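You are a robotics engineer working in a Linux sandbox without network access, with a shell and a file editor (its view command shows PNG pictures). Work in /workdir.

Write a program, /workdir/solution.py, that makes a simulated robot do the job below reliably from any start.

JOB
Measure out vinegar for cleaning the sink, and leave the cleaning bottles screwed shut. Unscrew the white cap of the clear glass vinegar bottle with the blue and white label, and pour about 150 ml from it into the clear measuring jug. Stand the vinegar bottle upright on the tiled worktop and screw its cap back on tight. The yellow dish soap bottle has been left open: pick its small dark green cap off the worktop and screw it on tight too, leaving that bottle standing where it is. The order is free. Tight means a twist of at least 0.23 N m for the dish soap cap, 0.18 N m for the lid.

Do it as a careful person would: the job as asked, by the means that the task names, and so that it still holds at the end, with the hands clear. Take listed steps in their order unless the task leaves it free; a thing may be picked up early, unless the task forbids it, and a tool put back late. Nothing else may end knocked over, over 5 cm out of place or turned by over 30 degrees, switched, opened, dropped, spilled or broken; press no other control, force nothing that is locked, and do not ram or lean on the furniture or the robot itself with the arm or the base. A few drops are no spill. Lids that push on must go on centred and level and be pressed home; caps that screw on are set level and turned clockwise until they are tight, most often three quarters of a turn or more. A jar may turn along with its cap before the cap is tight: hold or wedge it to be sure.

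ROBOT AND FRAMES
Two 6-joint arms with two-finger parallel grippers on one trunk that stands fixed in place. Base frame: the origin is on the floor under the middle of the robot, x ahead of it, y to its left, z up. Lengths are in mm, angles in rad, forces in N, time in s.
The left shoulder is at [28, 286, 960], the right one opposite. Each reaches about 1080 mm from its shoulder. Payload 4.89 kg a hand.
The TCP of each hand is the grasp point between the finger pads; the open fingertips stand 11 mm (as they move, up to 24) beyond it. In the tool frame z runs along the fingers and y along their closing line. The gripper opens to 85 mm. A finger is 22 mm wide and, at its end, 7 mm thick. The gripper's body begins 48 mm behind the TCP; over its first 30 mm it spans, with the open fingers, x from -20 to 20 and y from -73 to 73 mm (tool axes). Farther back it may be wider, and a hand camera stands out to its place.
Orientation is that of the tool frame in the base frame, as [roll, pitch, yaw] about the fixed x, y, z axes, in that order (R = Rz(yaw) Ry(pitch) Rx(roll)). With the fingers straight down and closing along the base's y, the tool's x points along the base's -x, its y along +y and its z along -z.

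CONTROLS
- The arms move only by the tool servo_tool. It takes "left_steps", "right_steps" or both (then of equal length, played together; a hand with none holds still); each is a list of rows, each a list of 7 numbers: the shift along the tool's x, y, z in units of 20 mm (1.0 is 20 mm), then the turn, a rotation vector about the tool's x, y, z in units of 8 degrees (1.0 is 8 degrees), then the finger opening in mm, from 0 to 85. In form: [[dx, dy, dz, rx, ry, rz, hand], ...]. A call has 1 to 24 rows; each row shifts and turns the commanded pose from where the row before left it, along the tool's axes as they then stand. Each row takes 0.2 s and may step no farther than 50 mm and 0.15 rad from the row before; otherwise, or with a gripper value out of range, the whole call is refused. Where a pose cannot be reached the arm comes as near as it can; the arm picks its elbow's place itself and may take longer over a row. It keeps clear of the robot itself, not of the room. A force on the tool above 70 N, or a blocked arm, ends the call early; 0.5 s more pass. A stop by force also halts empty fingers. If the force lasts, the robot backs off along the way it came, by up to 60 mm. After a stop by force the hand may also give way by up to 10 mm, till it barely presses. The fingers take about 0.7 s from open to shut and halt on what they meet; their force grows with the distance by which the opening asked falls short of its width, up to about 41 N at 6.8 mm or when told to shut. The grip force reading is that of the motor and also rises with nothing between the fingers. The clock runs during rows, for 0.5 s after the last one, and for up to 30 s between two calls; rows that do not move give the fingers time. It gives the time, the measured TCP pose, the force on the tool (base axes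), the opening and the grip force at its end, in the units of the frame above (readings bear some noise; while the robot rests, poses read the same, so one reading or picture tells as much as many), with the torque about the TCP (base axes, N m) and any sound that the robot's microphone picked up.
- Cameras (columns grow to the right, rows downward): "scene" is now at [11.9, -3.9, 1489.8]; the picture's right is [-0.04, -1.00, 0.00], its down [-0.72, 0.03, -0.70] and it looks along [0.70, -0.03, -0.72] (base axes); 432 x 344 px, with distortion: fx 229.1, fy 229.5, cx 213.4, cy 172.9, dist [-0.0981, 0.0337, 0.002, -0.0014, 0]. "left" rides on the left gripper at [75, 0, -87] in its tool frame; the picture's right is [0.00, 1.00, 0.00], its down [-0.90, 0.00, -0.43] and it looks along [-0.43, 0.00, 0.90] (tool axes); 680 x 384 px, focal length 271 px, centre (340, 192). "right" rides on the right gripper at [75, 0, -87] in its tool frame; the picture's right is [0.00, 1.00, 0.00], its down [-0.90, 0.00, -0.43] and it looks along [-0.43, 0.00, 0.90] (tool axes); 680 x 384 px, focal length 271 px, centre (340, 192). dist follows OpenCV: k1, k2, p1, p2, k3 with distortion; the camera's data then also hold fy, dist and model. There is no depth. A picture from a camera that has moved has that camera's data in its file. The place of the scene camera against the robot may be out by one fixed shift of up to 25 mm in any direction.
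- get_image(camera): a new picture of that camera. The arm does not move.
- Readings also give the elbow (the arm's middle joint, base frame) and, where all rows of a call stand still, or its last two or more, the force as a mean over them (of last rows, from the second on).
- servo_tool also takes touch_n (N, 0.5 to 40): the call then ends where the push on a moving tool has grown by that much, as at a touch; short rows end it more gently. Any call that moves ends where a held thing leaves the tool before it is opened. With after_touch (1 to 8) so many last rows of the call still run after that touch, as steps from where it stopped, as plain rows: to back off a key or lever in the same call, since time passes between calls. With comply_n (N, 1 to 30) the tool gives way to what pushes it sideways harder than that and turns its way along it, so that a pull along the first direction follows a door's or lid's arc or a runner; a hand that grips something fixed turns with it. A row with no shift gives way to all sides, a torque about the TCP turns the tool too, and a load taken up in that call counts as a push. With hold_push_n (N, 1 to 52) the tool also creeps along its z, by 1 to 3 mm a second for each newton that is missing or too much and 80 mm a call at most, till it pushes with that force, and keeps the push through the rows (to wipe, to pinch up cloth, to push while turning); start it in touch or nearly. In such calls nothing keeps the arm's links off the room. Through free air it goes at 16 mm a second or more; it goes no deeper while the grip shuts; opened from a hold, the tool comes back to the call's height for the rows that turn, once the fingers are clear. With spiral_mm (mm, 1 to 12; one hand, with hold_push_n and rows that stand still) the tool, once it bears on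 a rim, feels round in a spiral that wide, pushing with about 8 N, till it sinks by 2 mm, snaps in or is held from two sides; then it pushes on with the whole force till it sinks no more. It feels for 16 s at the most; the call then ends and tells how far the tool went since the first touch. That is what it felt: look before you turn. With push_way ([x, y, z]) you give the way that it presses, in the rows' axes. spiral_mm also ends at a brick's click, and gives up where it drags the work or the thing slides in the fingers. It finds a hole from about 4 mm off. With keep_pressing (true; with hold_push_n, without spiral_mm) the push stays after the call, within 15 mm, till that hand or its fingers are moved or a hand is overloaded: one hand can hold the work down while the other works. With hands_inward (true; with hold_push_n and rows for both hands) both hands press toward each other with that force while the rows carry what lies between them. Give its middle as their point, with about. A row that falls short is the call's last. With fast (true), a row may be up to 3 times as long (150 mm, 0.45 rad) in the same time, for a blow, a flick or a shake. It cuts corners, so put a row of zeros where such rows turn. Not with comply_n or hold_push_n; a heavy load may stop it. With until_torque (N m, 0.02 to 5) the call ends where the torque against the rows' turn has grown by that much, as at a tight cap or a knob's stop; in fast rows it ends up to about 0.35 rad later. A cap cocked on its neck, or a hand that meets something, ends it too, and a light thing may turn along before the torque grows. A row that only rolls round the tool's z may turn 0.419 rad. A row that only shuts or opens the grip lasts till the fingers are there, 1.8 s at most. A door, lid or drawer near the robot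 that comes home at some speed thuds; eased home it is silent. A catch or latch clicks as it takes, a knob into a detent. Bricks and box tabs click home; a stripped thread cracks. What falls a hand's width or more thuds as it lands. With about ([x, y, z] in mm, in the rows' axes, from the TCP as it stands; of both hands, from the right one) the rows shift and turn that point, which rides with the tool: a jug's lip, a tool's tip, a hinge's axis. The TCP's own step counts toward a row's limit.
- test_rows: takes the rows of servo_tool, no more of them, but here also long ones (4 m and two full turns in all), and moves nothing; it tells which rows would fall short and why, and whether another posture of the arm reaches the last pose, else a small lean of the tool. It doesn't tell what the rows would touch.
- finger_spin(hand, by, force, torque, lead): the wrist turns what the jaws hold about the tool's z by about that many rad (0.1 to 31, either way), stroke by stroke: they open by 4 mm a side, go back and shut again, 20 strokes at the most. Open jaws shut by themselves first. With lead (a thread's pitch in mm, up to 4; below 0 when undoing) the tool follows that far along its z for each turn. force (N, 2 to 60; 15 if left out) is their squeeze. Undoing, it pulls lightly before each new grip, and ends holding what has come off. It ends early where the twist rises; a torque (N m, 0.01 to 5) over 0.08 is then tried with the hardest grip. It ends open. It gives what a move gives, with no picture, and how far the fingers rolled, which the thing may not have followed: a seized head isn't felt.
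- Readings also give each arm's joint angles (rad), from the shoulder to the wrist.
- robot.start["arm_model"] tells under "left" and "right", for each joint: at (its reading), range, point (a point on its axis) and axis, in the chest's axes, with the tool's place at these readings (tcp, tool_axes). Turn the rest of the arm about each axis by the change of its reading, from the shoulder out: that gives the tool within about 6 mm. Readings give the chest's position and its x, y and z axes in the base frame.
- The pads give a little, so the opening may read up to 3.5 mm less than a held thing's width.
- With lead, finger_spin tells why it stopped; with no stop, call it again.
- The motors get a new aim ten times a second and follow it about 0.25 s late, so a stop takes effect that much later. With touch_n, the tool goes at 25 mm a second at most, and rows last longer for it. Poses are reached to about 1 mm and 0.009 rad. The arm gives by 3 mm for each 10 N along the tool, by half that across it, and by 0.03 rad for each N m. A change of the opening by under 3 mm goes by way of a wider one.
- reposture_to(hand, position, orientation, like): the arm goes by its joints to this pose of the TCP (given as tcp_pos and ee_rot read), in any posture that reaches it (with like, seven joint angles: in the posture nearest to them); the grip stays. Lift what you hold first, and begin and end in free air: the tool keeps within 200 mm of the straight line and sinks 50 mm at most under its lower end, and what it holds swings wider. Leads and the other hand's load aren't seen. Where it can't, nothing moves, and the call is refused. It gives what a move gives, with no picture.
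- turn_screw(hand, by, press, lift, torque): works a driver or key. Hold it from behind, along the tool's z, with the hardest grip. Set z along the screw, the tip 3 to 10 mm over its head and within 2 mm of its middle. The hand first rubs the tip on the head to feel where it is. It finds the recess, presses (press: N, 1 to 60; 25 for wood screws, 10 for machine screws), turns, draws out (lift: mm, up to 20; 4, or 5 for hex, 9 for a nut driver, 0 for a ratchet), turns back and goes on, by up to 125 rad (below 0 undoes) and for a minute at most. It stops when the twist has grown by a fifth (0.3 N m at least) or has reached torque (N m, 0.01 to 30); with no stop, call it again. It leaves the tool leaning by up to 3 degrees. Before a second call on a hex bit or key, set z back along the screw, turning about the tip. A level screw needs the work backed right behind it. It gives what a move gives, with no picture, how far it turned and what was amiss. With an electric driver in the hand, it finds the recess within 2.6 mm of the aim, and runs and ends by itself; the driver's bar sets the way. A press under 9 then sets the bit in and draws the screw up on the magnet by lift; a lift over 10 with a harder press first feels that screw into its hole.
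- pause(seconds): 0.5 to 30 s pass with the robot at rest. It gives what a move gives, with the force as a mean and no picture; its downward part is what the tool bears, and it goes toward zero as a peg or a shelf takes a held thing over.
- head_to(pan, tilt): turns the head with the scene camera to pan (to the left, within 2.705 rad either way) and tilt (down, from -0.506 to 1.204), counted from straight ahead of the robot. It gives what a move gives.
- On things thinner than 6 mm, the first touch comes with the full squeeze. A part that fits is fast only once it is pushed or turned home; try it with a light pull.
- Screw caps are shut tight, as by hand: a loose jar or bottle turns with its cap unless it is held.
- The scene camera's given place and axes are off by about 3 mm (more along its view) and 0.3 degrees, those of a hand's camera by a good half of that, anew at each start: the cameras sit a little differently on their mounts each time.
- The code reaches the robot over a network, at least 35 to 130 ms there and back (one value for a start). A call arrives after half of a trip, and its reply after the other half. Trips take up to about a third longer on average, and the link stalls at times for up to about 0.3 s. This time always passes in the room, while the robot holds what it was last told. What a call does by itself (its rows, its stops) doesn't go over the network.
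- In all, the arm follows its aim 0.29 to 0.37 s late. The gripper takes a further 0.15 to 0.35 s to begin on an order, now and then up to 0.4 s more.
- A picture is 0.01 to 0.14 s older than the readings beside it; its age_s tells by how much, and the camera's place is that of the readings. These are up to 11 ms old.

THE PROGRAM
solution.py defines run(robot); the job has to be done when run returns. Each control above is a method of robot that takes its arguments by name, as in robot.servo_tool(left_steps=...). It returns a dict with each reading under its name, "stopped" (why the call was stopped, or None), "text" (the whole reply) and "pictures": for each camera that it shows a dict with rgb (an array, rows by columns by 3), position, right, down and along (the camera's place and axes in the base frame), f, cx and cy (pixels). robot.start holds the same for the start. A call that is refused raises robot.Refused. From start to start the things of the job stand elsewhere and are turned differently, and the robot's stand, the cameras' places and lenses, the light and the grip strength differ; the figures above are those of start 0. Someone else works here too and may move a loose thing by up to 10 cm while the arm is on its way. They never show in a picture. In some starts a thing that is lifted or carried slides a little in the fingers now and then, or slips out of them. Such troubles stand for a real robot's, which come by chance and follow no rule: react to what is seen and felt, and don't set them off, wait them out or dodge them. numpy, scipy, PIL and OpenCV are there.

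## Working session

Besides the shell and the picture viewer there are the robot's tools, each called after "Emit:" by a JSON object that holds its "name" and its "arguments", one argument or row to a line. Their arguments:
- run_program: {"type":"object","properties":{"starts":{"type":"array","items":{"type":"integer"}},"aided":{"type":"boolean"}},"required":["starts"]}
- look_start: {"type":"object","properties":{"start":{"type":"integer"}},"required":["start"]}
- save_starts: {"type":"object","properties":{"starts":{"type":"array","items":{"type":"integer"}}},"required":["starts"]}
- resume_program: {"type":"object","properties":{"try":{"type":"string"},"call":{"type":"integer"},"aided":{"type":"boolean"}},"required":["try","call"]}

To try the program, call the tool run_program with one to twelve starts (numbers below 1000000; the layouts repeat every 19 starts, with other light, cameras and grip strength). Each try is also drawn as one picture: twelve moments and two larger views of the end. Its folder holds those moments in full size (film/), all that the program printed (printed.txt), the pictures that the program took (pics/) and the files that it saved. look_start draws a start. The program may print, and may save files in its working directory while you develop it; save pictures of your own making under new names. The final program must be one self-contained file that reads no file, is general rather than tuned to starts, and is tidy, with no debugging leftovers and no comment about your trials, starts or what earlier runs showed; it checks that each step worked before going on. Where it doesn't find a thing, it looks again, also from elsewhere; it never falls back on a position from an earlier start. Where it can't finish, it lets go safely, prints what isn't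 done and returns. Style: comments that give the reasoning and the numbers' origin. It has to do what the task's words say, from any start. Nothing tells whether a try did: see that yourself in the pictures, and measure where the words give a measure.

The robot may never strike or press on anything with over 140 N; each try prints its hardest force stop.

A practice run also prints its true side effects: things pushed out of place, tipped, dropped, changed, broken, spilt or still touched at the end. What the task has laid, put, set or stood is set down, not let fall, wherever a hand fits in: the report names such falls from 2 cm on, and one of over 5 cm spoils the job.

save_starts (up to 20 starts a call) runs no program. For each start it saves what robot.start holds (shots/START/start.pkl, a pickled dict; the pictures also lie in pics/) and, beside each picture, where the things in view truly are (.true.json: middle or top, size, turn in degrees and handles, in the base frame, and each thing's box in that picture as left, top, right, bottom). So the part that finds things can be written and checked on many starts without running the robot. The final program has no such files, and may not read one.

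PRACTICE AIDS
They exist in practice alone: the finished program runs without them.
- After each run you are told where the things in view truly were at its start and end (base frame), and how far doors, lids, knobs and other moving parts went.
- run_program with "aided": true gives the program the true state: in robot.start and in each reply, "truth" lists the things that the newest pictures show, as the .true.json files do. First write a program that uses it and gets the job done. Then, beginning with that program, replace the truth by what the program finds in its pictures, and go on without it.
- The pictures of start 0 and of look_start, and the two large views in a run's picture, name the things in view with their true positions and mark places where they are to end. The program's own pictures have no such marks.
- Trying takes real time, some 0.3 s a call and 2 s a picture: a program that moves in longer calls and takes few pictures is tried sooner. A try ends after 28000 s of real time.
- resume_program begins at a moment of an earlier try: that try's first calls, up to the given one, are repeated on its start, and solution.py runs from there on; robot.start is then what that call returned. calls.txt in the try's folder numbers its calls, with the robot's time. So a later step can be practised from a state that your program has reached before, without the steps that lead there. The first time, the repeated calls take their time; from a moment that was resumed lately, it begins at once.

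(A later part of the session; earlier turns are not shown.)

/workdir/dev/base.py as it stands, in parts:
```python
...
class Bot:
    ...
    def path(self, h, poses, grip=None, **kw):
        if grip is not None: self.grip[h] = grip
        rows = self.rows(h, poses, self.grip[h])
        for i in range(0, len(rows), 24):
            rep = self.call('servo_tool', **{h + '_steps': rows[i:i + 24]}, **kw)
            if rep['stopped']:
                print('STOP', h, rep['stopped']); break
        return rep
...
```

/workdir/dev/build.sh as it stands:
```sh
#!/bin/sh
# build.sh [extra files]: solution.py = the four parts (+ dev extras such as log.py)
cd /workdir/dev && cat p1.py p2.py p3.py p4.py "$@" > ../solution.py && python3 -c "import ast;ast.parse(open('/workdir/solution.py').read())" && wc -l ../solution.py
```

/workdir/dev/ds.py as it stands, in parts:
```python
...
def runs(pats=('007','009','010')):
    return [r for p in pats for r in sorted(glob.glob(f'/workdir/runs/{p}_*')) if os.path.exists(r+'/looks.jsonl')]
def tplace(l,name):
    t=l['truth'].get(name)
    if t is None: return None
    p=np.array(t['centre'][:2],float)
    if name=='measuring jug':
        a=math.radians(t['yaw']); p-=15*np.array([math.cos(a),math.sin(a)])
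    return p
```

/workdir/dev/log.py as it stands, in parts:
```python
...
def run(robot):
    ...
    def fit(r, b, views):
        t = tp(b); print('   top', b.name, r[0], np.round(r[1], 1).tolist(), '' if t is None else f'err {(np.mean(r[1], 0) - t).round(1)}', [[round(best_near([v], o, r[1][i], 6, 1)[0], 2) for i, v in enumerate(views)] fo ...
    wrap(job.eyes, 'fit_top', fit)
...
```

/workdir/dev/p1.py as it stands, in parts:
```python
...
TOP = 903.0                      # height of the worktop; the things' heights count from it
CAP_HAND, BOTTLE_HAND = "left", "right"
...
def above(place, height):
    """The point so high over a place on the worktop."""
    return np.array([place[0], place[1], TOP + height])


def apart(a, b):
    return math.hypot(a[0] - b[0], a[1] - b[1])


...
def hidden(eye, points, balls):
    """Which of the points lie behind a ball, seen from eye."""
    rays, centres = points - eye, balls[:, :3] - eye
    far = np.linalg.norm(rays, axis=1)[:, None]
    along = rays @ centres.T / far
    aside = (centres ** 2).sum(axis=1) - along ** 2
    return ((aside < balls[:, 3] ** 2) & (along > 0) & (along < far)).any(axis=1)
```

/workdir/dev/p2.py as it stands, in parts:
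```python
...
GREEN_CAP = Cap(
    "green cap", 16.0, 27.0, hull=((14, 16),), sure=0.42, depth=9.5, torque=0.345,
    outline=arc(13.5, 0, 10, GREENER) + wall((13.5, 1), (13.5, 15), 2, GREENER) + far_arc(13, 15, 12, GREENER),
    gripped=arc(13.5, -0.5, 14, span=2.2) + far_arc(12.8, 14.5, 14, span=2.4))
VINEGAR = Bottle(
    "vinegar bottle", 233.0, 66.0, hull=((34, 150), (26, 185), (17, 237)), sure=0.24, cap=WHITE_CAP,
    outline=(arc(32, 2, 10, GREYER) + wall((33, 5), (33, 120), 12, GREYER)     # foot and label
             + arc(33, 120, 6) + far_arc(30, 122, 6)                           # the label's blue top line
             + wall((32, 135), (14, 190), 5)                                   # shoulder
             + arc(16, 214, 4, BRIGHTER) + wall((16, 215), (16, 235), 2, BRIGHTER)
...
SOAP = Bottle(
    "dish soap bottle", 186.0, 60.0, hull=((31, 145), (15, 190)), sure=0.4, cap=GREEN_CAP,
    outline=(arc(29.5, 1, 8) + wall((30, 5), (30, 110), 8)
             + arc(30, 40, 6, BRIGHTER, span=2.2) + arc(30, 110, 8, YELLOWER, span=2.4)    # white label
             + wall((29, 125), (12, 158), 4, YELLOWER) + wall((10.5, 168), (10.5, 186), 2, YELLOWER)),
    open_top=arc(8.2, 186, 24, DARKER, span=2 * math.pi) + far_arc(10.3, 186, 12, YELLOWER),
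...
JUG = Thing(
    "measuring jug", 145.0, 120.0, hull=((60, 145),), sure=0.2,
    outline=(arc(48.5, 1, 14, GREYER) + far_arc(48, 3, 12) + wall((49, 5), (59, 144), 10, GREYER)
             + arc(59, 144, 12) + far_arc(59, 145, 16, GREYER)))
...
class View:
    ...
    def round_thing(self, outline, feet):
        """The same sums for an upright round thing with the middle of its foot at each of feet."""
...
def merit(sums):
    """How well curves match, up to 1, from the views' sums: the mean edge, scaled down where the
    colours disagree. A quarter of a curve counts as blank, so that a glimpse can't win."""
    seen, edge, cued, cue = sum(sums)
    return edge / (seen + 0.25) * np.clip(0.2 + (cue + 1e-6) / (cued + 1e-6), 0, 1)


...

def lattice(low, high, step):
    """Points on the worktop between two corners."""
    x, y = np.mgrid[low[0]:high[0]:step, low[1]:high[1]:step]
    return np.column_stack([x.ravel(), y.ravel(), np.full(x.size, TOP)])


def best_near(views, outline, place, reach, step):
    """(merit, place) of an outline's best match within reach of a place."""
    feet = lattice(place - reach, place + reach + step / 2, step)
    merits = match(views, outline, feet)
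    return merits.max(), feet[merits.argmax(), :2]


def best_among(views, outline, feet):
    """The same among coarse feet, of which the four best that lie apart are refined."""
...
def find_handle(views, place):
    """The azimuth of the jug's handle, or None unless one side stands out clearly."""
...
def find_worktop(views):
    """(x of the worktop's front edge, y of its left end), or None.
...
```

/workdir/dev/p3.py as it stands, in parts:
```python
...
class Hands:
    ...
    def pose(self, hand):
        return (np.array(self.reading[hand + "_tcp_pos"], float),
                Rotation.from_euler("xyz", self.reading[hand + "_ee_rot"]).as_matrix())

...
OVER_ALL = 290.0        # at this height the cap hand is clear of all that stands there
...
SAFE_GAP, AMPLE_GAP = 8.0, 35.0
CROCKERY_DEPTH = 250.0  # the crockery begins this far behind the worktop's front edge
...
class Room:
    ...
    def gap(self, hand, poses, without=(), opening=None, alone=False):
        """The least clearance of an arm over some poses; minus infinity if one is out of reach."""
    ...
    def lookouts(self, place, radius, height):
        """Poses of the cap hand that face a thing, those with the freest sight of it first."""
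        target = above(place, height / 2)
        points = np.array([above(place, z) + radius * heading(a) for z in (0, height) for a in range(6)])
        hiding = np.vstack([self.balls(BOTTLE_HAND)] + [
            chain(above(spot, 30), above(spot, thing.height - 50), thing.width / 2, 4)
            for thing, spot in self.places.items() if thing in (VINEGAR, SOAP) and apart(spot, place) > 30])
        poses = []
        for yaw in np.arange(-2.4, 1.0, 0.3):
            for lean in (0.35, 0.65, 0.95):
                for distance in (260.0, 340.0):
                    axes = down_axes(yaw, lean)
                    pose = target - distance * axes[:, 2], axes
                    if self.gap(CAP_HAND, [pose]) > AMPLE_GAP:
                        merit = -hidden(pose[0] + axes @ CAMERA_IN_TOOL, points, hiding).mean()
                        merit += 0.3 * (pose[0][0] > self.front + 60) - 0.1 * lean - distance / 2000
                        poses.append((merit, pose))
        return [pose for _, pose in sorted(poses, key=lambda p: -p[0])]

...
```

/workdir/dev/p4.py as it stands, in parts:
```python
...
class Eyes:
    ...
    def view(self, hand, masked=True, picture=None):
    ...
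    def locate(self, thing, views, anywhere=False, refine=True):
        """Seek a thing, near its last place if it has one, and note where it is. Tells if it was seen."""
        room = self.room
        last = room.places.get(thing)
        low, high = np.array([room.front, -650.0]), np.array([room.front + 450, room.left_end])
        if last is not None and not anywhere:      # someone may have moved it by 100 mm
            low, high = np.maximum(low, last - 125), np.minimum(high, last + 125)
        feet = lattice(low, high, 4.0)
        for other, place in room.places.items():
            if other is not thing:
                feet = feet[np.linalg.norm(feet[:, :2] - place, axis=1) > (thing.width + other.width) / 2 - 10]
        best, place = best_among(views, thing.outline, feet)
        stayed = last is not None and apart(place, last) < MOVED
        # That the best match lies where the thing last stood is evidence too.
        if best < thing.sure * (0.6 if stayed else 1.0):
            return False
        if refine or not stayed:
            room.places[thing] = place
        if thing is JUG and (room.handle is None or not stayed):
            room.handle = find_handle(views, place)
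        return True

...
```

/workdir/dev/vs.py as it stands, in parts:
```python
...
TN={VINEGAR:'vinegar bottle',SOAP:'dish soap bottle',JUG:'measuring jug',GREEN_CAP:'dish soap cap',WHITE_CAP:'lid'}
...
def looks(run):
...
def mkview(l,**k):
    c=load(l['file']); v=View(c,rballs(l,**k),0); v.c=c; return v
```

View /workdir/runs/011_start57/film.png

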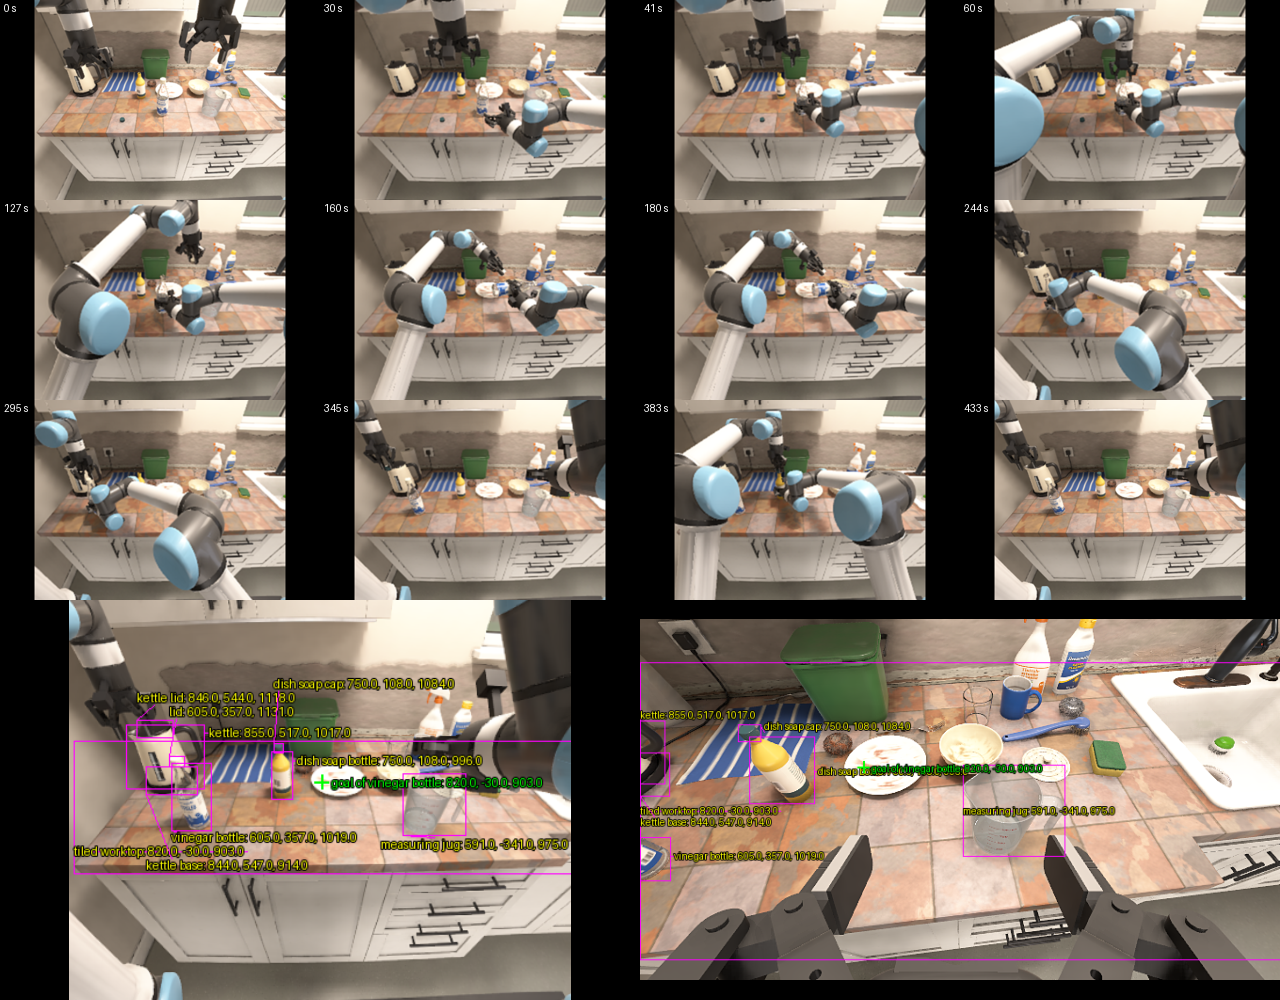

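```bash
cd /workdir && cat dev/vs.py dev/t3.py dev/ds.py; ls runs/011_start69 runs/011_start69/pics | head -60; head -c 600 runs/011_start69/calls.txt
```

```text
"""offline harness: the program's parts plus the dataset"""
from ds import *
import time, vt
exec(open('/workdir/dev/p1.py').read()+open('/workdir/dev/p2.py').read())
TN={VINEGAR:'vinegar bottle',SOAP:'dish soap bottle',JUG:'measuring jug',GREEN_CAP:'dish soap cap',WHITE_CAP:'lid'}
CT=np.array([[0,1,0],[-0.9028,0,-0.4301],[-0.4301,0,0.9028]])
def campose(f):
    d=json.load(open(f.replace('.png','.json'))); A=np.array([d['right'],d['down'],d['along']])
    R=Rotation.from_matrix(A.T@CT).as_matrix()
    return np.array(d['position'])-R@CAMERA_IN_TOOL,R
def looks(run):
    L=[l for l in vt.looks(run) if l['cam']!='scene']
    if L and 'pose' in L[0]:
        for l in L: l['pose']={h:(np.array(p[0]),np.array(p[1])) for h,p in l['pose'].items()}
        return L
    pose={h:campose(f'{run}/pics/000_{h}.png') for h in ('left','right')}; w={'left':85,'right':85}
    for i,l in enumerate(L):
        pose[l['cam']]=campose(l['file']); t=l['tag']
        if i+1<len(L) and L[i+1]['n']==l['n']+1: pose[L[i+1]['cam']]=campose(L[i+1]['file'])
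        if t=='lid' or t.startswith('shut'): w['left']=55
        if t in('lid_gripped','green_gripped'): w['left']=31 if t[0]=='l' else 27
        if t.startswith('held'): w['right']=62
        if t.startswith('left_'): w['right']=85
        l['pose']=dict(pose); l['width']=dict(w)
    return L
def rballs(l,hands=('left','right')):
    B=[]
    for hand in hands:
        pose=l['pose'][hand]; w=l['width'][hand]
        b=arm_balls(hand,pose,w) if hand!=l['cam'] else placed(gripper_balls(w)[6:-1],pose)
        if b is None: b=placed(gripper_balls(w),pose)
        B.append(b)
    return np.vstack(B)
def mkview(l,**k):
    c=load(l['file']); v=View(c,rballs(l,**k),0); v.c=c; return v
import sys; sys.path.insert(0,'/workdir/dev')
from vs import *
NB=np.zeros((0,4))
for r in runs(sys.argv[1:] or ('007','009','010')):
    L=looks(r); S=[l for l in L if l['tag']=='survey']; V=[mkview(l) for l in S]; l=S[-1]; w=l['truth']['tiled worktop']['top']
    out=[np.array(find_worktop(vv) or (0,0))-[w[0]-365,w[1]+690] for vv in (V[:1],V)]
    m,p=best_near(V,JUG.outline,tplace(l,TN[JUG]),8,1); h=find_handle(V,p); out.append(None if h is None else round((math.degrees(h)-l['truth']['measuring jug']['yaw']+180)%360-180))
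    print(r[-2:],*out); out=[]; shift=np.zeros(3)
    for tag,name,ol,cap in (('lid','lid',VINEGAR.shut_top,None),('mouth_vinegar bottle','vinegar bottle',VINEGAR.open_top,WHITE_CAP),('green_near','dish soap cap',GREEN_CAP.outline,None),('mouth_dish soap bottle','dish soap bottle',SOAP.open_top,GREEN_CAP),('shut_vinegar bottle','lid',VINEGAR.shut_top,None),('shut_dish soap bottle','dish soap cap',SOAP.shut_top,None)):
        E=[];Q=[];R=[];Z=[]
        for l in L:
            if l['tag']!=tag: continue
            tp,A=l['pose']['left']; v=View(load(l['file']),NB,A@shift); p=tplace(l,name)
            m,q=best_near([v],ol,p,15,1); m,q=best_near([v],ol,q,1.5,.25); E.append(q-p); Q.append(m); R.append(A)
            other={id(VINEGAR.shut_top):VINEGAR.open_top,id(VINEGAR.open_top):VINEGAR.shut_top,id(SOAP.open_top):SOAP.shut_top,id(SOAP.shut_top):SOAP.open_top}.get(id(ol))
            if other: Q.append(-best_near([v],other,p,15,1)[0])
            if cap:
                zs=np.arange(0,40,.5); M=match([v],cap.gripped,tp+np.outer(zs,A[:,2])); Z+=[M.max(),zs[M.argmax()]-(tp[2]-l['truth'][TN[cap]]['centre'][2]+cap.height/2)]
        if len(E)==2: d=R[0].T@np.array([*(E[1]-E[0])/2,0]); shift=shift+d
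        if E: print('    ',tag[:9],np.mean(E,0).round(1),np.round(Q,2),shift[:2].round(1) if len(E)==2 else '',np.round(Z,2))
import sys; sys.path.insert(0,'/workdir/dev')
from vt import *
import os
def runs(pats=('007','009','010')):
    return [r for p in pats for r in sorted(glob.glob(f'/workdir/runs/{p}_*')) if os.path.exists(r+'/looks.jsonl')]
def tplace(l,name):
    t=l['truth'].get(name)
    if t is None: return None
    p=np.array(t['centre'][:2],float)
    if name=='measuring jug':
        a=math.radians(t['yaw']); p-=15*np.array([math.cos(a),math.sin(a)])
    return p
runs/011_start69:
calls.txt
film
film.png
looks.jsonl
pics
printed.txt
solution.py

runs/011_start69/pics:
000_left.json
000_left.png
000_right.json
000_right.png
000_scene.json
000_scene.png
002_left.json
002_left.png
008_right.json
008_right.png
009_left.json
009_left.png
012_right.json
012_right.png
013_left.json
013_left.png
015_right.json
015_right.png
027_left.json
027_left.png
031_left.json
031_left.png
046_left.json
046_left.png
057_left.json
057_left.png
059_left.json
059_left.png
093_left.json
093_left.png
097_left.json
097_left.png
113_left.json
113_left.png
122_right.json
122_right.png
126_left.json
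126_left.png
128_left.json
128_left.png
133_left.json
133_left.png
135_left.json
135_left.png
137_left.json
137_left.png
141_left.json
141_left.png
143_left.json
143_left.png
1 1.8 s servo_tool
2 1.9 s get_image
3 3.8 s servo_tool
4 8.7 s reposture_to
5 10.0 s servo_tool
6 12.7 s servo_tool
7 12.7 s get_image
8 12.8 s get_image
9 23.3 s servo_tool
10 23.3 s get_image
11 23.8 s get_image
12 27.0 s servo_tool
13 27.1 s get_image
14 33.2 s servo_tool
15 35.3 s servo_tool
16 36.2 s servo_tool
17 37.5 s servo_tool
18 38.4 s servo_tool
19 40.5 s servo_tool
20 41.4 s servo_tool
21 45.1 s servo_tool
22 45.1 s get_image
23 50.7 s servo_tool
24 53.0 s servo_tool
25 53.0 s get_image
26 57.0 s servo_tool
27 58.3 s servo_tool
28 59.6 s servo_tool
29 60.9 s servo_tool
30 62.4 s 
```

```bash
cd /workdir && cat dev/vt.py | head -50; cat > dev/t4.py <<'E'
import sys; sys.path.insert(0,'/workdir/dev')
from vs import *
import pickle
out=[]
for r in runs(sys.argv[1:]):
    for l in looks(r):
        if l['tag'] in('lid','lid_gripped','green_gripped') or l['tag'].startswith(('mouth','shut','unscrew','seat','tighten')): continue
        v=mkview(l); w=l['truth']['tiled worktop']['top']; front=w[0]-372
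        for th in (VINEGAR,SOAP,JUG,GREEN_CAP):
            t=l['truth'].get(TN[th])
            if not t or t['foot_top_z'][0]>908: continue
            p=tplace(l,TN[th]); here=best_near([v],th.outline,p,8,1)[0]
            feet=lattice(np.maximum([front,-650],p-125),p+125,4.)
            for o in (VINEGAR,SOAP,JUG,GREEN_CAP):
                if o is not th and l['truth'][TN[o]]['foot_top_z'][0]<908: feet=feet[np.linalg.norm(feet[:,:2]-tplace(l,TN[o]),axis=1)>(th.width+o.width)/2-10]
            m,q=best_among([v],th.outline,feet)
            seen=v.round_thing(th.outline,above(p,0)[None])[0,0]; seenq=v.round_thing(th.outline,above(q,0)[None])[0,0]
            out.append((r[-11:],l['file'][-13:],l['tag'],th.name,here,m,apart(p,q),seen,seenq))
pickle.dump(out,open('/tmp/t4.pkl','wb'))
for th in (VINEGAR,SOAP,JUG,GREEN_CAP):
    o=[x for x in out if x[3]==th.name]
    print(th.name,len(o),'true merit pct (seen>.8)',np.percentile([x[4] for x in o if x[7]>.8],[2,10,25,50,90]).round(2))
    for x in sorted([x for x in o if x[6]>12],key=lambda x:-x[5])[:14]: print('    ',x[:3],np.round(x[4:],2))
E
time python3 dev/t4.py 007 009 010 011
```

```text
import json, numpy as np, cv2, glob, math
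def load(f):
    d=json.load(open(f.replace('.png','.json')))
    for k in ('position','right','down','along'): d[k]=np.array(d[k],float)
    if 'dist' in d: d['dist']=np.array(d['dist'],float)
    d['rgb']=cv2.imread(f)[:,:,::-1].copy(); d['file']=f
    return d
def proj(c,P):
    d=np.asarray(P,float)-c['position']; z=d@c['along']; x=d@c['right']/z; y=d@c['down']/z
    if 'dist' in c:
        k1,k2,p1,p2,k3=c['dist']; r2=x*x+y*y; g=1+r2*(k1+r2*(k2+r2*k3))
        x,y=x*g+2*p1*x*y+p2*(r2+2*x*x), y*g+p1*(r2+2*y*y)+2*p2*x*y
    return np.stack([c['cx']+c['f']*x,c['cy']+c.get('fy',c['f'])*y],-1)
def rect(c,xy,w=60,h=(-20,260),s=3):
    """picture on the vertical plane through xy that faces the camera, with a 10 mm grid of ticks"""
    d=np.array([*xy,0])-c['position']; d[2]=0; d/=np.linalg.norm(d); r=np.array([d[1],-d[0],0])
    U,Z=np.meshgrid(np.arange(-w,w,1/s),np.arange(h[1],h[0],-1/s))
    P=np.array([*xy,903.])+U[...,None]*r+Z[...,None]*[0,0,1]
    uv=proj(c,P).astype(np.float32)-0.5
    im=cv2.remap(c['rgb'],uv[...,0],uv[...,1],cv2.INTER_CUBIC)[:,:,::-1].copy()
    for z in range(0,h[1],10):
        y=int((h[1]-z)*s)
        for u in range(-w,w,10): cv2.circle(im,(int((u+w)*s),y),1,(0,0,255) if u else (255,0,0),-1)
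        if z%20==0: cv2.putText(im,str(z),(0,y+4),0,0.4,(0,255,0),1)
    return im
def circ(c,xy,z,r,n=60):
    a=np.linspace(0,2*np.pi,n,endpoint=False)
    return proj(c,np.stack([xy[0]+r*np.cos(a),xy[1]+r*np.sin(a),a*0+z],-1))
def crop(c,pts,s=4,pad=25,draw=True):
    lo=np.maximum(pts.min(0).astype(int)-pad,0); hi=pts.max(0).astype(int)+pad
    im=cv2.resize(c['rgb'][lo[1]:hi[1],lo[0]:hi[0],::-1],None,fx=s,fy=s,interpolation=cv2.INTER_CUBIC)
    if draw:
        for p in pts: cv2.circle(im,tuple(np.round((p-lo)*s-0.5).astype(int)),1,(0,0,255),-1)
    return im
def hcat(ims):
    H=max(i.shape[0] for i in ims)
    return np.hstack([np.pad(i,((0,H-i.shape[0]),(0,4),(0,0))) for i in ims])
def vcat(ims):
    W=max(i.shape[1] for i in ims)
    return np.vstack([np.pad(i,((0,4),(0,W-i.shape[1]),(0,0))) for i in ims])
def grid(ims,n): return vcat([hcat(ims[i:i+n]) for i in range(0,len(ims),n)])
def looks(run):
    """the logged looks of a run, each with its picture's file"""
    L=[json.loads(l) for l in open(run+'/looks.jsonl')]
    fs=sorted([f for f in glob.glob(run+'/pics/*.png') if not f.split('/')[-1].startswith('000_')],key=lambda f:int(f.split('/')[-1].split('_')[0]))
    fs=fs[len(fs)-len(L):] if len(fs)>len(L) else fs
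    for l,f in zip(L,fs):
        assert f.endswith(l['cam']+'.png'),(f,l['cam']); l['file']=f
    return L[:len(fs)]
vinegar bottle 484 true merit pct (seen>.8) [0.15 0.23 0.3  0.39 0.57]
     ('010_start46', '181_right.png', 'left_dish soap bottle') [ 0.43  0.44 23.58  0.33  0.29]
     ('010_start46', '148_right.png', 'off_dish soap bottle') [ 0.43  0.43 24.08  0.33  0.3 ]
     ('010_start56', '/172_left.png', 'tight_dish soap bottle') [ 0.38  0.41 12.97  0.21  0.2 ]
     ('010_start56', '/142_left.png', 'green_lifted') [ 0.39  0.41 15.24  0.3   0.28]
     ('010_start56', '/134_left.png', 'green_near') [ 0.35  0.4  15.95  0.27  0.27]
     ('011_start69', '/184_left.png', 'pick_up_dish soap cap') [ 0.35  0.37 17.76  0.23  0.24]
     ('011_start69', '/146_left.png', 'pick_up_dish soap cap') [ 0.33  0.37 18.25  0.22  0.24]
     ('009_start21', '/163_left.png', 'touch_dish soap bottle') [ 0.29  0.36 14.81  0.21  0.19]
     ('010_start52', '/143_left.png', 'green_lifted') [ 0.29  0.36 24.83  0.21  0.17]
     ('011_start69', '/176_left.png', 'pick_up_dish soap cap') [ 0.33  0.35 17.26  0.23  0.24]
     ('011_start69', '/156_left.png', 'pick_up_dish soap cap') [ 0.32  0.35 17.76  0.23  0.24]
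     ('010_start52', '/134_left.png', 'green_near') [ 0.31  0.35 25.28  0.2   0.17]
     ('010_start51', '/180_left.png', 'end') [ 0.26  0.35 19.32  0.2   0.16]
     ('011_start69', '/137_left.png', 'pick_up_dish soap cap') [ 0.3   0.34 18.83  0.21  0.21]
dish soap bottle 597 true merit pct (seen>.8) [0.03 0.14 0.5  0.61 0.68]
     ('010_start42', '/140_left.png', 'green_lifted') [  0.     0.24 124.12   0.     0.14]
     ('010_start52', '/143_left.png', 'green_lifted') [  0.     0.24 125.91   0.     0.14]
     ('010_start49', '/137_left.png', 'green_lifted') [1.0000e-01 2.4000e-01 1.1988e+02 3.0000e-02 2.3000e-01]
     ('010_start49', '/130_left.png', 'green_near') [7.0e-02 2.4e-01 4.9e+01 4.0e-02 1.2e-01]
     ('010_start42', '/131_left.png', 'green_near') [2.0000e-02 2.3000e-01 1.5419e+02 0.0000e+00 1.1000e-01]
     ('010_start44', '/147_left.png', 'green_lifted') [ 0.    0.23 90.11  0.    0.15]
     ('010_start43', '/138_left.png', 'green_lifted') [  0.     0.23 112.32   0.     0.14]
     ('010_start46', '/133_left.png', 'green_near') [ 0.19  0.23 59.3   0.06  0.1 ]
     ('010_start56', '/142_left.png', 'green_lifted') [0.0000e+00 2.2000e-01 1.5582e+02 0.0000e+00 1.0000e-01]
     ('/007_start3', '/143_left.png', 'green_lifted') [ 0.1   0.22 42.5   0.05  0.16]
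     ('010_start56', '/134_left.png', 'green_near') [0.0000e+00 2.1000e-01 1.3861e+02 0.0000e+00 1.2000e-01]
     ('010_start48', '/137_left.png', 'green_near') [0.0000e+00 2.1000e-01 1.2453e+02 0.0000e+00 1.2000e-01]
     ('010_start52', '/134_left.png', 'green_near') [0.0000e+00 2.0000e-01 1.3886e+02 0.0000e+00 1.0000e-01]
     ('010_start47', '/132_left.png', 'green_near') [ 0.16  0.2  14.84  0.11  0.12]
measuring jug 597 true merit pct (seen>.8) [0.17 0.23 0.26 0.31 0.39]
     ('010_start44', '/169_left.png', 'touch_dish soap bottle') [ 0.    0.3  92.48  0.    0.12]
     ('010_start51', '/042_left.png', 'watch') [ 0.21  0.28 62.02  0.44  0.12]
     ('/007_start3', '182_right.png', 'end') [1.3000e-01 2.3000e-01 1.3017e+02 2.3000e-01 1.5000e-01]
     ('010_start42', '/014_left.png', 'over_vinegar bottle') [2.0000e-01 2.3000e-01 1.2709e+02 4.0000e-01 1.0000e-01]
     ('/007_start3', '130_right.png', 'survey2') [  0.16   0.23 134.32   0.22   0.15]
     ('011_start57', '014_right.png', 'hold_vinegar bottle') [1.0000e-02 2.3000e-01 1.3446e+02 1.0000e-01 5.2000e-01]
     ('010_start52', '/132_left.png', 'green_far') [5.000e-02 2.100e-01 8.667e+01 0.000e+00 3.100e-01]
     ('/007_start3', '013_right.png', 'survey') [  0.2    0.21 128.07   0.21   0.15]
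     ('011_start57', '012_right.png', 'hold_vinegar bottle') [0.0000e+00 2.1000e-01 1.3335e+02 1.2000e-01 5.2000e-01]
     ('/007_start1', '013_right.png', 'survey') [1.1000e-01 1.8000e-01 1.1717e+02 3.7000e-01 5.8000e-01]
     ('010_start43', '/165_left.png', 'tight_dish soap bottle') [0.0000e+00 1.8000e-01 1.2187e+02 0.0000e+00 9.0000e-02]
     ('010_start46', '014_right.png', 'over_vinegar bottle') [1.000e-02 1.800e-01 8.178e+01 0.000e+00 1.100e-01]
     ('/007_start3', '/169_left.png', 'tight_dish soap bottle') [3.000e-02 1.800e-01 7.053e+01 0.000e+00 1.300e-01]
     ('/007_start1', '/101_left.png', 'placed') [ 0.1   0.18 35.25  0.6   0.63]
green cap 440 true merit pct (seen>.8) [0.27 0.34 0.51 0.62 0.74]
     ('010_start46', '056_right.png', 'pour0') [5.0000e-02 4.2000e-01 1.1143e+02 6.8000e-01 2.7000e-01]
     ('007_start16', '052_right.png', 'pour0') [  0.     0.4  123.89   0.     0.2 ]
     ('010_start51', '022_right.png', 'held_vinegar bottle') [  0.     0.38 130.2    0.     0.55]
     ('010_start46', '084_right.png', 'placing') [  0.     0.38 124.5    0.     0.23]
     ('010_start43', '076_right.png', 'poured') [  0.     0.38 122.12   0.     0.25]
     ('/007_start3', '/093_left.png', 'placing') [  0.     0.38 126.63   0.     0.4 ]
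     ('010_start56', '125_right.png', 'left_vinegar bottle') [ 0.    0.38 96.96  0.    0.49]
     ('/007_start3', '/101_left.png', 'placed') [  0.     0.37 135.6    0.     0.36]
     ('010_start51', '095_right.png', 'placed') [  0.     0.37 132.31   0.     0.54]
     ('007_start16', '058_right.png', 'pour72') [ 0.    0.37 92.03  0.    0.23]
     ('010_start49', '087_right.png', 'placing') [  0.     0.37 162.64   0.     0.19]
     ('010_start43', '048_right.png', 'lifted') [ 0.    0.36 76.61  0.    0.19]
     ('010_start51', '/038_left.png', 'lid_off') [ 0.    0.36 77.81  0.15  0.59]
     ('010_start56', '021_right.png', 'at_vinegar bottle') [  0.     0.36 116.79   0.     0.18]
real	4m0.293s
user	4m52.276s
sys	0m17.232s
```

```bash
cd /workdir && python3 - <<'E'
import re
p='dev/p2.py'; s=open(p).read()
s=s.replace('''    colours disagree. A quarter of a curve counts as blank, so that a glimpse can't win."""
    seen, edge, cued, cue = sum(sums)
    return edge / (seen + 0.25) * np.clip(''','''    colours disagree. A quarter of a curve or more counts as blank, so that a glimpse can't win."""
    seen, edge, cued, cue = sum(sums)
    return edge / (np.maximum(seen, 0.5) + 0.25) * np.clip(''')
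s=s.replace('''def lattice(low''','''def in_sight(views, thing, place):
    """Whether the views would show enough of a thing at a place to tell if it is there."""
    return sum(view.round_thing(thing.outline, above(place, 0)[None])[0, 0] for view in views) > 0.45


def lattice(low''')
open(p,'w').write(s)
p='dev/p4.py'; s=open(p).read()
s=s.replace('''        # That the best match lies where the thing last stood is evidence too.
        if best < thing.sure * (0.6 if stayed else 1.0):
            return False
''','''        # A match where the thing last stood needs less proof, and one elsewhere needs more, unless
        # that place is seen to be empty.
        doubt = 0.6 if stayed else 1.0 if last is None or in_sight(views, thing, last) else 1.35
        if best < doubt * thing.sure or not (stayed or in_sight(views, thing, place)):
            return False
''')
open(p,'w').write(s)
p='dev/p3.py'; s=open(p).read()
s=s.replace('''                    if self.gap(CAP_HAND, [pose]) > AMPLE_GAP:
                        merit = -hidden(''','''                    among_clutter = pose[0][0] > self.front + CROCKERY_DEPTH and pose[0][2] < TOP + OVER_ALL + 20
                    if not among_clutter and self.gap(CAP_HAND, [pose]) > AMPLE_GAP:
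                        merit = -hidden(''')
open(p,'w').write(s)
p='dev/log.py'; s=open(p).read()
s=s.replace("[[round(best_near([v], o, r[1][i], 6, 1)[0], 2) for","[[round(float(best_near([v], o, r[1][i], 6, 1)[0]), 2) for")
open(p,'w').write(s)
E
cat > dev/t5.py <<'E'
import sys; sys.path.insert(0,'/workdir/dev')
from vs import *
for r in runs(sys.argv[1:] or ('007','009','010','011')):
    L=looks(r); S=[l for l in L if l['tag']=='survey']; V=[mkview(l) for l in S]; l=S[-1]; w=l['truth']['tiled worktop']['top']
    out=[np.array(find_worktop(vv) or (0,0))-[w[0]-365,w[1]+690] for vv in (V[:1],V)]
    m,p=best_near(V,JUG.outline,tplace(l,TN[JUG]),8,1); h=find_handle(V,p); out.append(None if h is None else round((math.degrees(h)-l['truth']['measuring jug']['yaw']+180)%360-180))
    print(r[-2:],*out)
E
python3 dev/t5.py; dev/build.sh log.py
```

```text
t1 [-1. 14.] [-3. 14.] 0
16 [-5. 12.] [-7. 12.] None
t3 [-405. -610.] [-11.  12.] 1
21 [-5. 16.] [-5. 14.] 1
26 [-7. 14.] [-7. 14.] 0
42 [-9. 12.] [-9. 12.] -1
43 [-7. 10.] [-7. 10.] 1
44 [-9. 16.] [-7. 16.] 0
46 [-11.  14.] [-11.  14.] 1
47 [-7. 10.] [-7. 10.] 0
48 [-7. 14.] [-7. 16.] 2
49 [-3. 14.] [-5. 14.] 0
51 [-9. 16.] [-9. 18.] 0
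52 [-7. 12.] [-7. 12.] -2
56 [-7. 14.] [-9. 14.] None
57 [-7. 12.] [-7. 10.] 2
69 [-7. 12.] [-9. 10.] 0
1343 ../solution.py
```

Emit:
{"name": "run_program", "arguments": {
  "starts": [58,72,73,74,88,59]
}}

```text
start 58: the program ran to its end; ended at 499 s after 147 calls; force stops 0; side effects: none; picture: runs/012_start58/film.png
truly, at the start (base frame, mm): vinegar bottle middle [610.0, 113.0, 1019.0], turned 57.0 degrees; measuring jug middle [560.0, -277.0, 975.0], turned -135.0 degrees; tiled worktop top [820.0, 20.0, 903.0], turned -90.0 degrees; dish soap bottle middle [761.0, 279.0, 996.0], turned -14.0 degrees; lid middle [610.0, 113.0, 1130.0], turned 57.0 degrees
truly, at the end (base frame, mm): vinegar bottle middle [536.0, 79.0, 1019.0], turned 55.0 degrees; measuring jug middle [560.0, -277.0, 975.0], turned -135.0 degrees; tiled worktop top [820.0, 20.0, 903.0], turned -90.0 degrees; dish soap bottle middle [763.0, 279.0, 996.0], turned -14.0 degrees; kettle lid middle [846.0, 594.0, 1118.0], turned to -0.0 degrees (shut 0.0, open 82.0); dish soap cap middle [763.0, 279.0, 1084.0], turned 162.0 degrees; kettle switch middle [772.0, 512.0, 941.0], turned to 0.0 degrees (shut 0.0, open 14.0); kettle middle [855.0, 567.0, 1017.0], turned -70.0 degrees; lid middle [536.0, 80.0, 1131.0], turned 91.0 degrees; kettle base middle [844.0, 597.0, 914.0], turned -70.0 degrees
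truly, parts that move: kettle lid turns from 0 (shut) to 82 (open) degrees: -0 at the start, -0 to -0 on the way, -0 at the end; kettle switch turns from 0 (shut) to 14 (open) degrees: 0 at the start, 0 to 0 on the way, 0 at the end; food waste caddy lid turns from 0 (shut) to 108 (open) degrees: -0 at the start, -0 to -0 on the way, -0 at the end

start 72: the program ran to its end; ended at 477 s after 145 calls; force stops 0; side effects: none; picture: runs/012_start72/film.png
truly, at the start (base frame, mm): vinegar bottle middle [558.0, 75.0, 1019.0], turned 168.0 degrees; measuring jug middle [508.0, -184.0, 975.0], turned -172.0 degrees; tiled worktop top [770.0, -30.0, 903.0], turned -90.0 degrees; dish soap bottle middle [663.0, 163.0, 996.0], turned 110.0 degrees; lid middle [558.0, 75.0, 1130.0], turned 168.0 degrees; dish soap cap middle [480.0, 200.0, 911.0], turned -90.0 degrees
truly, at the end (base frame, mm): vinegar bottle middle [558.0, 326.0, 1019.0], turned 168.0 degrees; measuring jug middle [508.0, -184.0, 975.0], turned -172.0 degrees; tiled worktop top [770.0, -30.0, 903.0], turned -90.0 degrees; dish soap bottle middle [663.0, 162.0, 996.0], turned 107.0 degrees; lid middle [558.0, 326.0, 1130.0], turned -125.0 degrees; kettle lid middle [796.0, 544.0, 1118.0], turned to -0.0 degrees (shut 0.0, open 82.0); dish soap cap middle [663.0, 162.0, 1084.0], turned 156.0 degrees; kettle switch middle [722.0, 462.0, 941.0], turned to 0.0 degrees (shut 0.0, open 14.0); kettle middle [805.0, 517.0, 1017.0], turned -70.0 degrees; kettle base middle [794.0, 547.0, 914.0], turned -70.0 degrees
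truly, parts that move: kettle lid turns from 0 (shut) to 82 (open) degrees: -0 at the start, -0 to -0 on the way, -0 at the end; kettle switch turns from 0 (shut) to 14 (open) degrees: 0 at the start, 0 to 0 on the way, 0 at the end; food waste caddy lid turns from 0 (shut) to 108 (open) degrees: -0 at the start, -0 to -0 on the way, -0 at the end

start 73: the program ran to its end; ended at 154 s after 62 calls; force stops 0; side effects: none; picture: runs/012_start73/film.png
truly, at the start (base frame, mm): vinegar bottle middle [566.0, 63.0, 1019.0], turned 41.0 degrees; measuring jug middle [581.0, -78.0, 975.0], turned -13.0 degrees; tiled worktop top [820.0, 20.0, 903.0], turned -90.0 degrees; dish soap bottle middle [680.0, 346.0, 996.0], turned -13.0 degrees; lid middle [566.0, 63.0, 1130.0], turned 41.0 degrees; dish soap cap middle [530.0, 250.0, 911.0], turned -90.0 degrees
truly, at the end (base frame, mm): vinegar bottle middle [566.0, 63.0, 1019.0], turned 41.0 degrees; measuring jug middle [581.0, -78.0, 975.0], turned -13.0 degrees; tiled worktop top [820.0, 20.0, 903.0], turned -90.0 degrees; dish soap bottle middle [680.0, 347.0, 996.0], turned -12.0 degrees; dish soap cap middle [680.0, 347.0, 1084.0], turned 169.0 degrees; kettle lid middle [846.0, 594.0, 1118.0], turned to -0.0 degrees (shut 0.0, open 82.0); kettle switch middle [772.0, 512.0, 941.0], turned to 0.0 degrees (shut 0.0, open 14.0); kettle middle [855.0, 567.0, 1017.0], turned -70.0 degrees; lid middle [566.0, 63.0, 1130.0], turned 41.0 degrees; kettle base middle [844.0, 597.0, 914.0], turned -70.0 degrees
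truly, parts that move: kettle switch turns from 0 (shut) to 14 (open) degrees: 0 at the start, 0 to 0 on the way, 0 at the end; kettle lid turns from 0 (shut) to 82 (open) degrees: -0 at the start, -0 to -0 on the way, -0 at the end

start 74: the program ran to its end; ended at 482 s after 135 calls; force stops 0; side effects: none; picture: runs/012_start74/film.png
truly, at the start (base frame, mm): vinegar bottle middle [596.0, 52.0, 1019.0], turned -77.0 degrees; measuring jug middle [535.0, -188.0, 975.0], turned 142.0 degrees; tiled worktop top [770.0, -30.0, 903.0], turned -90.0 degrees; dish soap bottle middle [622.0, 214.0, 996.0], turned 171.0 degrees; lid middle [596.0, 52.0, 1130.0], turned -77.0 degrees; dish soap cap middle [480.0, 200.0, 911.0], turned -90.0 degrees
truly, at the end (base frame, mm): vinegar bottle middle [556.0, 361.0, 1019.0], turned -59.0 degrees; measuring jug middle [535.0, -188.0, 975.0], turned 142.0 degrees; tiled worktop top [770.0, -30.0, 903.0], turned -90.0 degrees; dish soap bottle middle [623.0, 214.0, 996.0], turned 170.0 degrees; lid middle [556.0, 361.0, 1131.0], turned -4.0 degrees; dish soap cap middle [623.0, 214.0, 1084.0], turned 161.0 degrees; kettle lid middle [796.0, 544.0, 1118.0], turned to -0.0 degrees (shut 0.0, open 82.0); kettle middle [805.0, 517.0, 1017.0], turned -70.0 degrees; kettle base middle [794.0, 547.0, 914.0], turned -70.0 degrees
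truly, parts that move: kettle lid turns from 0 (shut) to 82 (open) degrees: -0 at the start, -0 to -0 on the way, -0 at the end; kettle switch turns from 0 (shut) to 14 (open) degrees: 0 at the start, 0 to 0 on the way, 0 at the end; food waste caddy lid turns from 0 (shut) to 108 (open) degrees: -0 at the start, -0 to -0 on the way, -0 at the end

start 88: the program ran to its end; ended at 722 s after 250 calls; force stops 0; side effects: none; picture: runs/012_start88/film.png
truly, at the start (base frame, mm): vinegar bottle middle [623.0, -3.0, 1019.0], turned 164.0 degrees; measuring jug middle [591.0, -424.0, 975.0], turned -168.0 degrees; tiled worktop top [870.0, -80.0, 903.0], turned -90.0 degrees; dish soap bottle middle [765.0, 270.0, 996.0], turned -93.0 degrees; lid middle [623.0, -3.0, 1130.0], turned 164.0 degrees; dish soap cap middle [580.0, 150.0, 911.0], turned -90.0 degrees
truly, at the end (base frame, mm): vinegar bottle middle [632.0, -22.0, 1019.0], turned 164.0 degrees; measuring jug middle [591.0, -424.0, 975.0], turned -168.0 degrees; tiled worktop top [870.0, -80.0, 903.0], turned -90.0 degrees; dish soap bottle middle [765.0, 269.0, 996.0], turned -93.0 degrees; dish soap cap middle [765.0, 269.0, 1084.0], turned 168.0 degrees; kettle lid middle [896.0, 494.0, 1118.0], turned to -0.0 degrees (shut 0.0, open 82.0); kettle switch middle [822.0, 412.0, 941.0], turned to 0.0 degrees (shut 0.0, open 14.0); kettle middle [905.0, 467.0, 1017.0], turned -70.0 degrees; lid middle [553.0, -303.0, 912.0], turned 51.0 degrees; kettle base middle [894.0, 497.0, 914.0], turned -70.0 degrees
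truly, parts that move: kettle lid turns from 0 (shut) to 82 (open) degrees: -0 at the start, -0 to -0 on the way, -0 at the end; kettle switch turns from 0 (shut) to 14 (open) degrees: 0 at the start, 0 to 0 on the way, 0 at the end; food waste caddy lid turns from 0 (shut) to 108 (open) degrees: -0 at the start, -0 to -0 on the way, -0 at the end; top drawer slides from 0 (shut) to 640 (open) mm: 0 at the start, 0 to 0 on the way, 0 at the end

start 59: the program ran to its end; ended at 451 s after 143 calls; force stops 0; side effects: none; picture: runs/012_start59/film.png
truly, at the start (base frame, mm): vinegar bottle middle [634.0, 34.0, 1019.0], turned 138.0 degrees; measuring jug middle [580.0, -200.0, 975.0], turned -157.0 degrees; tiled worktop top [870.0, -30.0, 903.0], turned -90.0 degrees; dish soap bottle middle [660.0, 335.0, 996.0], turned 101.0 degrees; lid middle [634.0, 34.0, 1130.0], turned 138.0 degrees; dish soap cap middle [580.0, 200.0, 911.0], turned -90.0 degrees
truly, at the end (base frame, mm): vinegar bottle middle [633.0, 32.0, 1019.0], turned 154.0 degrees; measuring jug middle [580.0, -200.0, 975.0], turned -157.0 degrees; tiled worktop top [870.0, -30.0, 903.0], turned -90.0 degrees; dish soap bottle middle [661.0, 333.0, 996.0], turned 100.0 degrees; dish soap cap middle [661.0, 333.0, 1084.0], turned 172.0 degrees; kettle lid middle [896.0, 544.0, 1118.0], turned to -0.0 degrees (shut 0.0, open 82.0); kettle switch middle [822.0, 462.0, 941.0], turned to 0.0 degrees (shut 0.0, open 14.0); lid middle [633.0, 32.0, 1131.0], turned 172.0 degrees; kettle middle [905.0, 517.0, 1017.0], turned -70.0 degrees; kettle base middle [894.0, 547.0, 914.0], turned -70.0 degrees
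truly, parts that move: kettle lid turns from 0 (shut) to 82 (open) degrees: -0 at the start, -0 to -0 on the way, -0 at the end; kettle switch turns from 0 (shut) to 14 (open) degrees: 0 at the start, 0 to 0 on the way, 0 at the end; food waste caddy lid turns from 0 (shut) to 108 (open) degrees: -0 at the start, -0 to -0 on the way, -0 at the end
```

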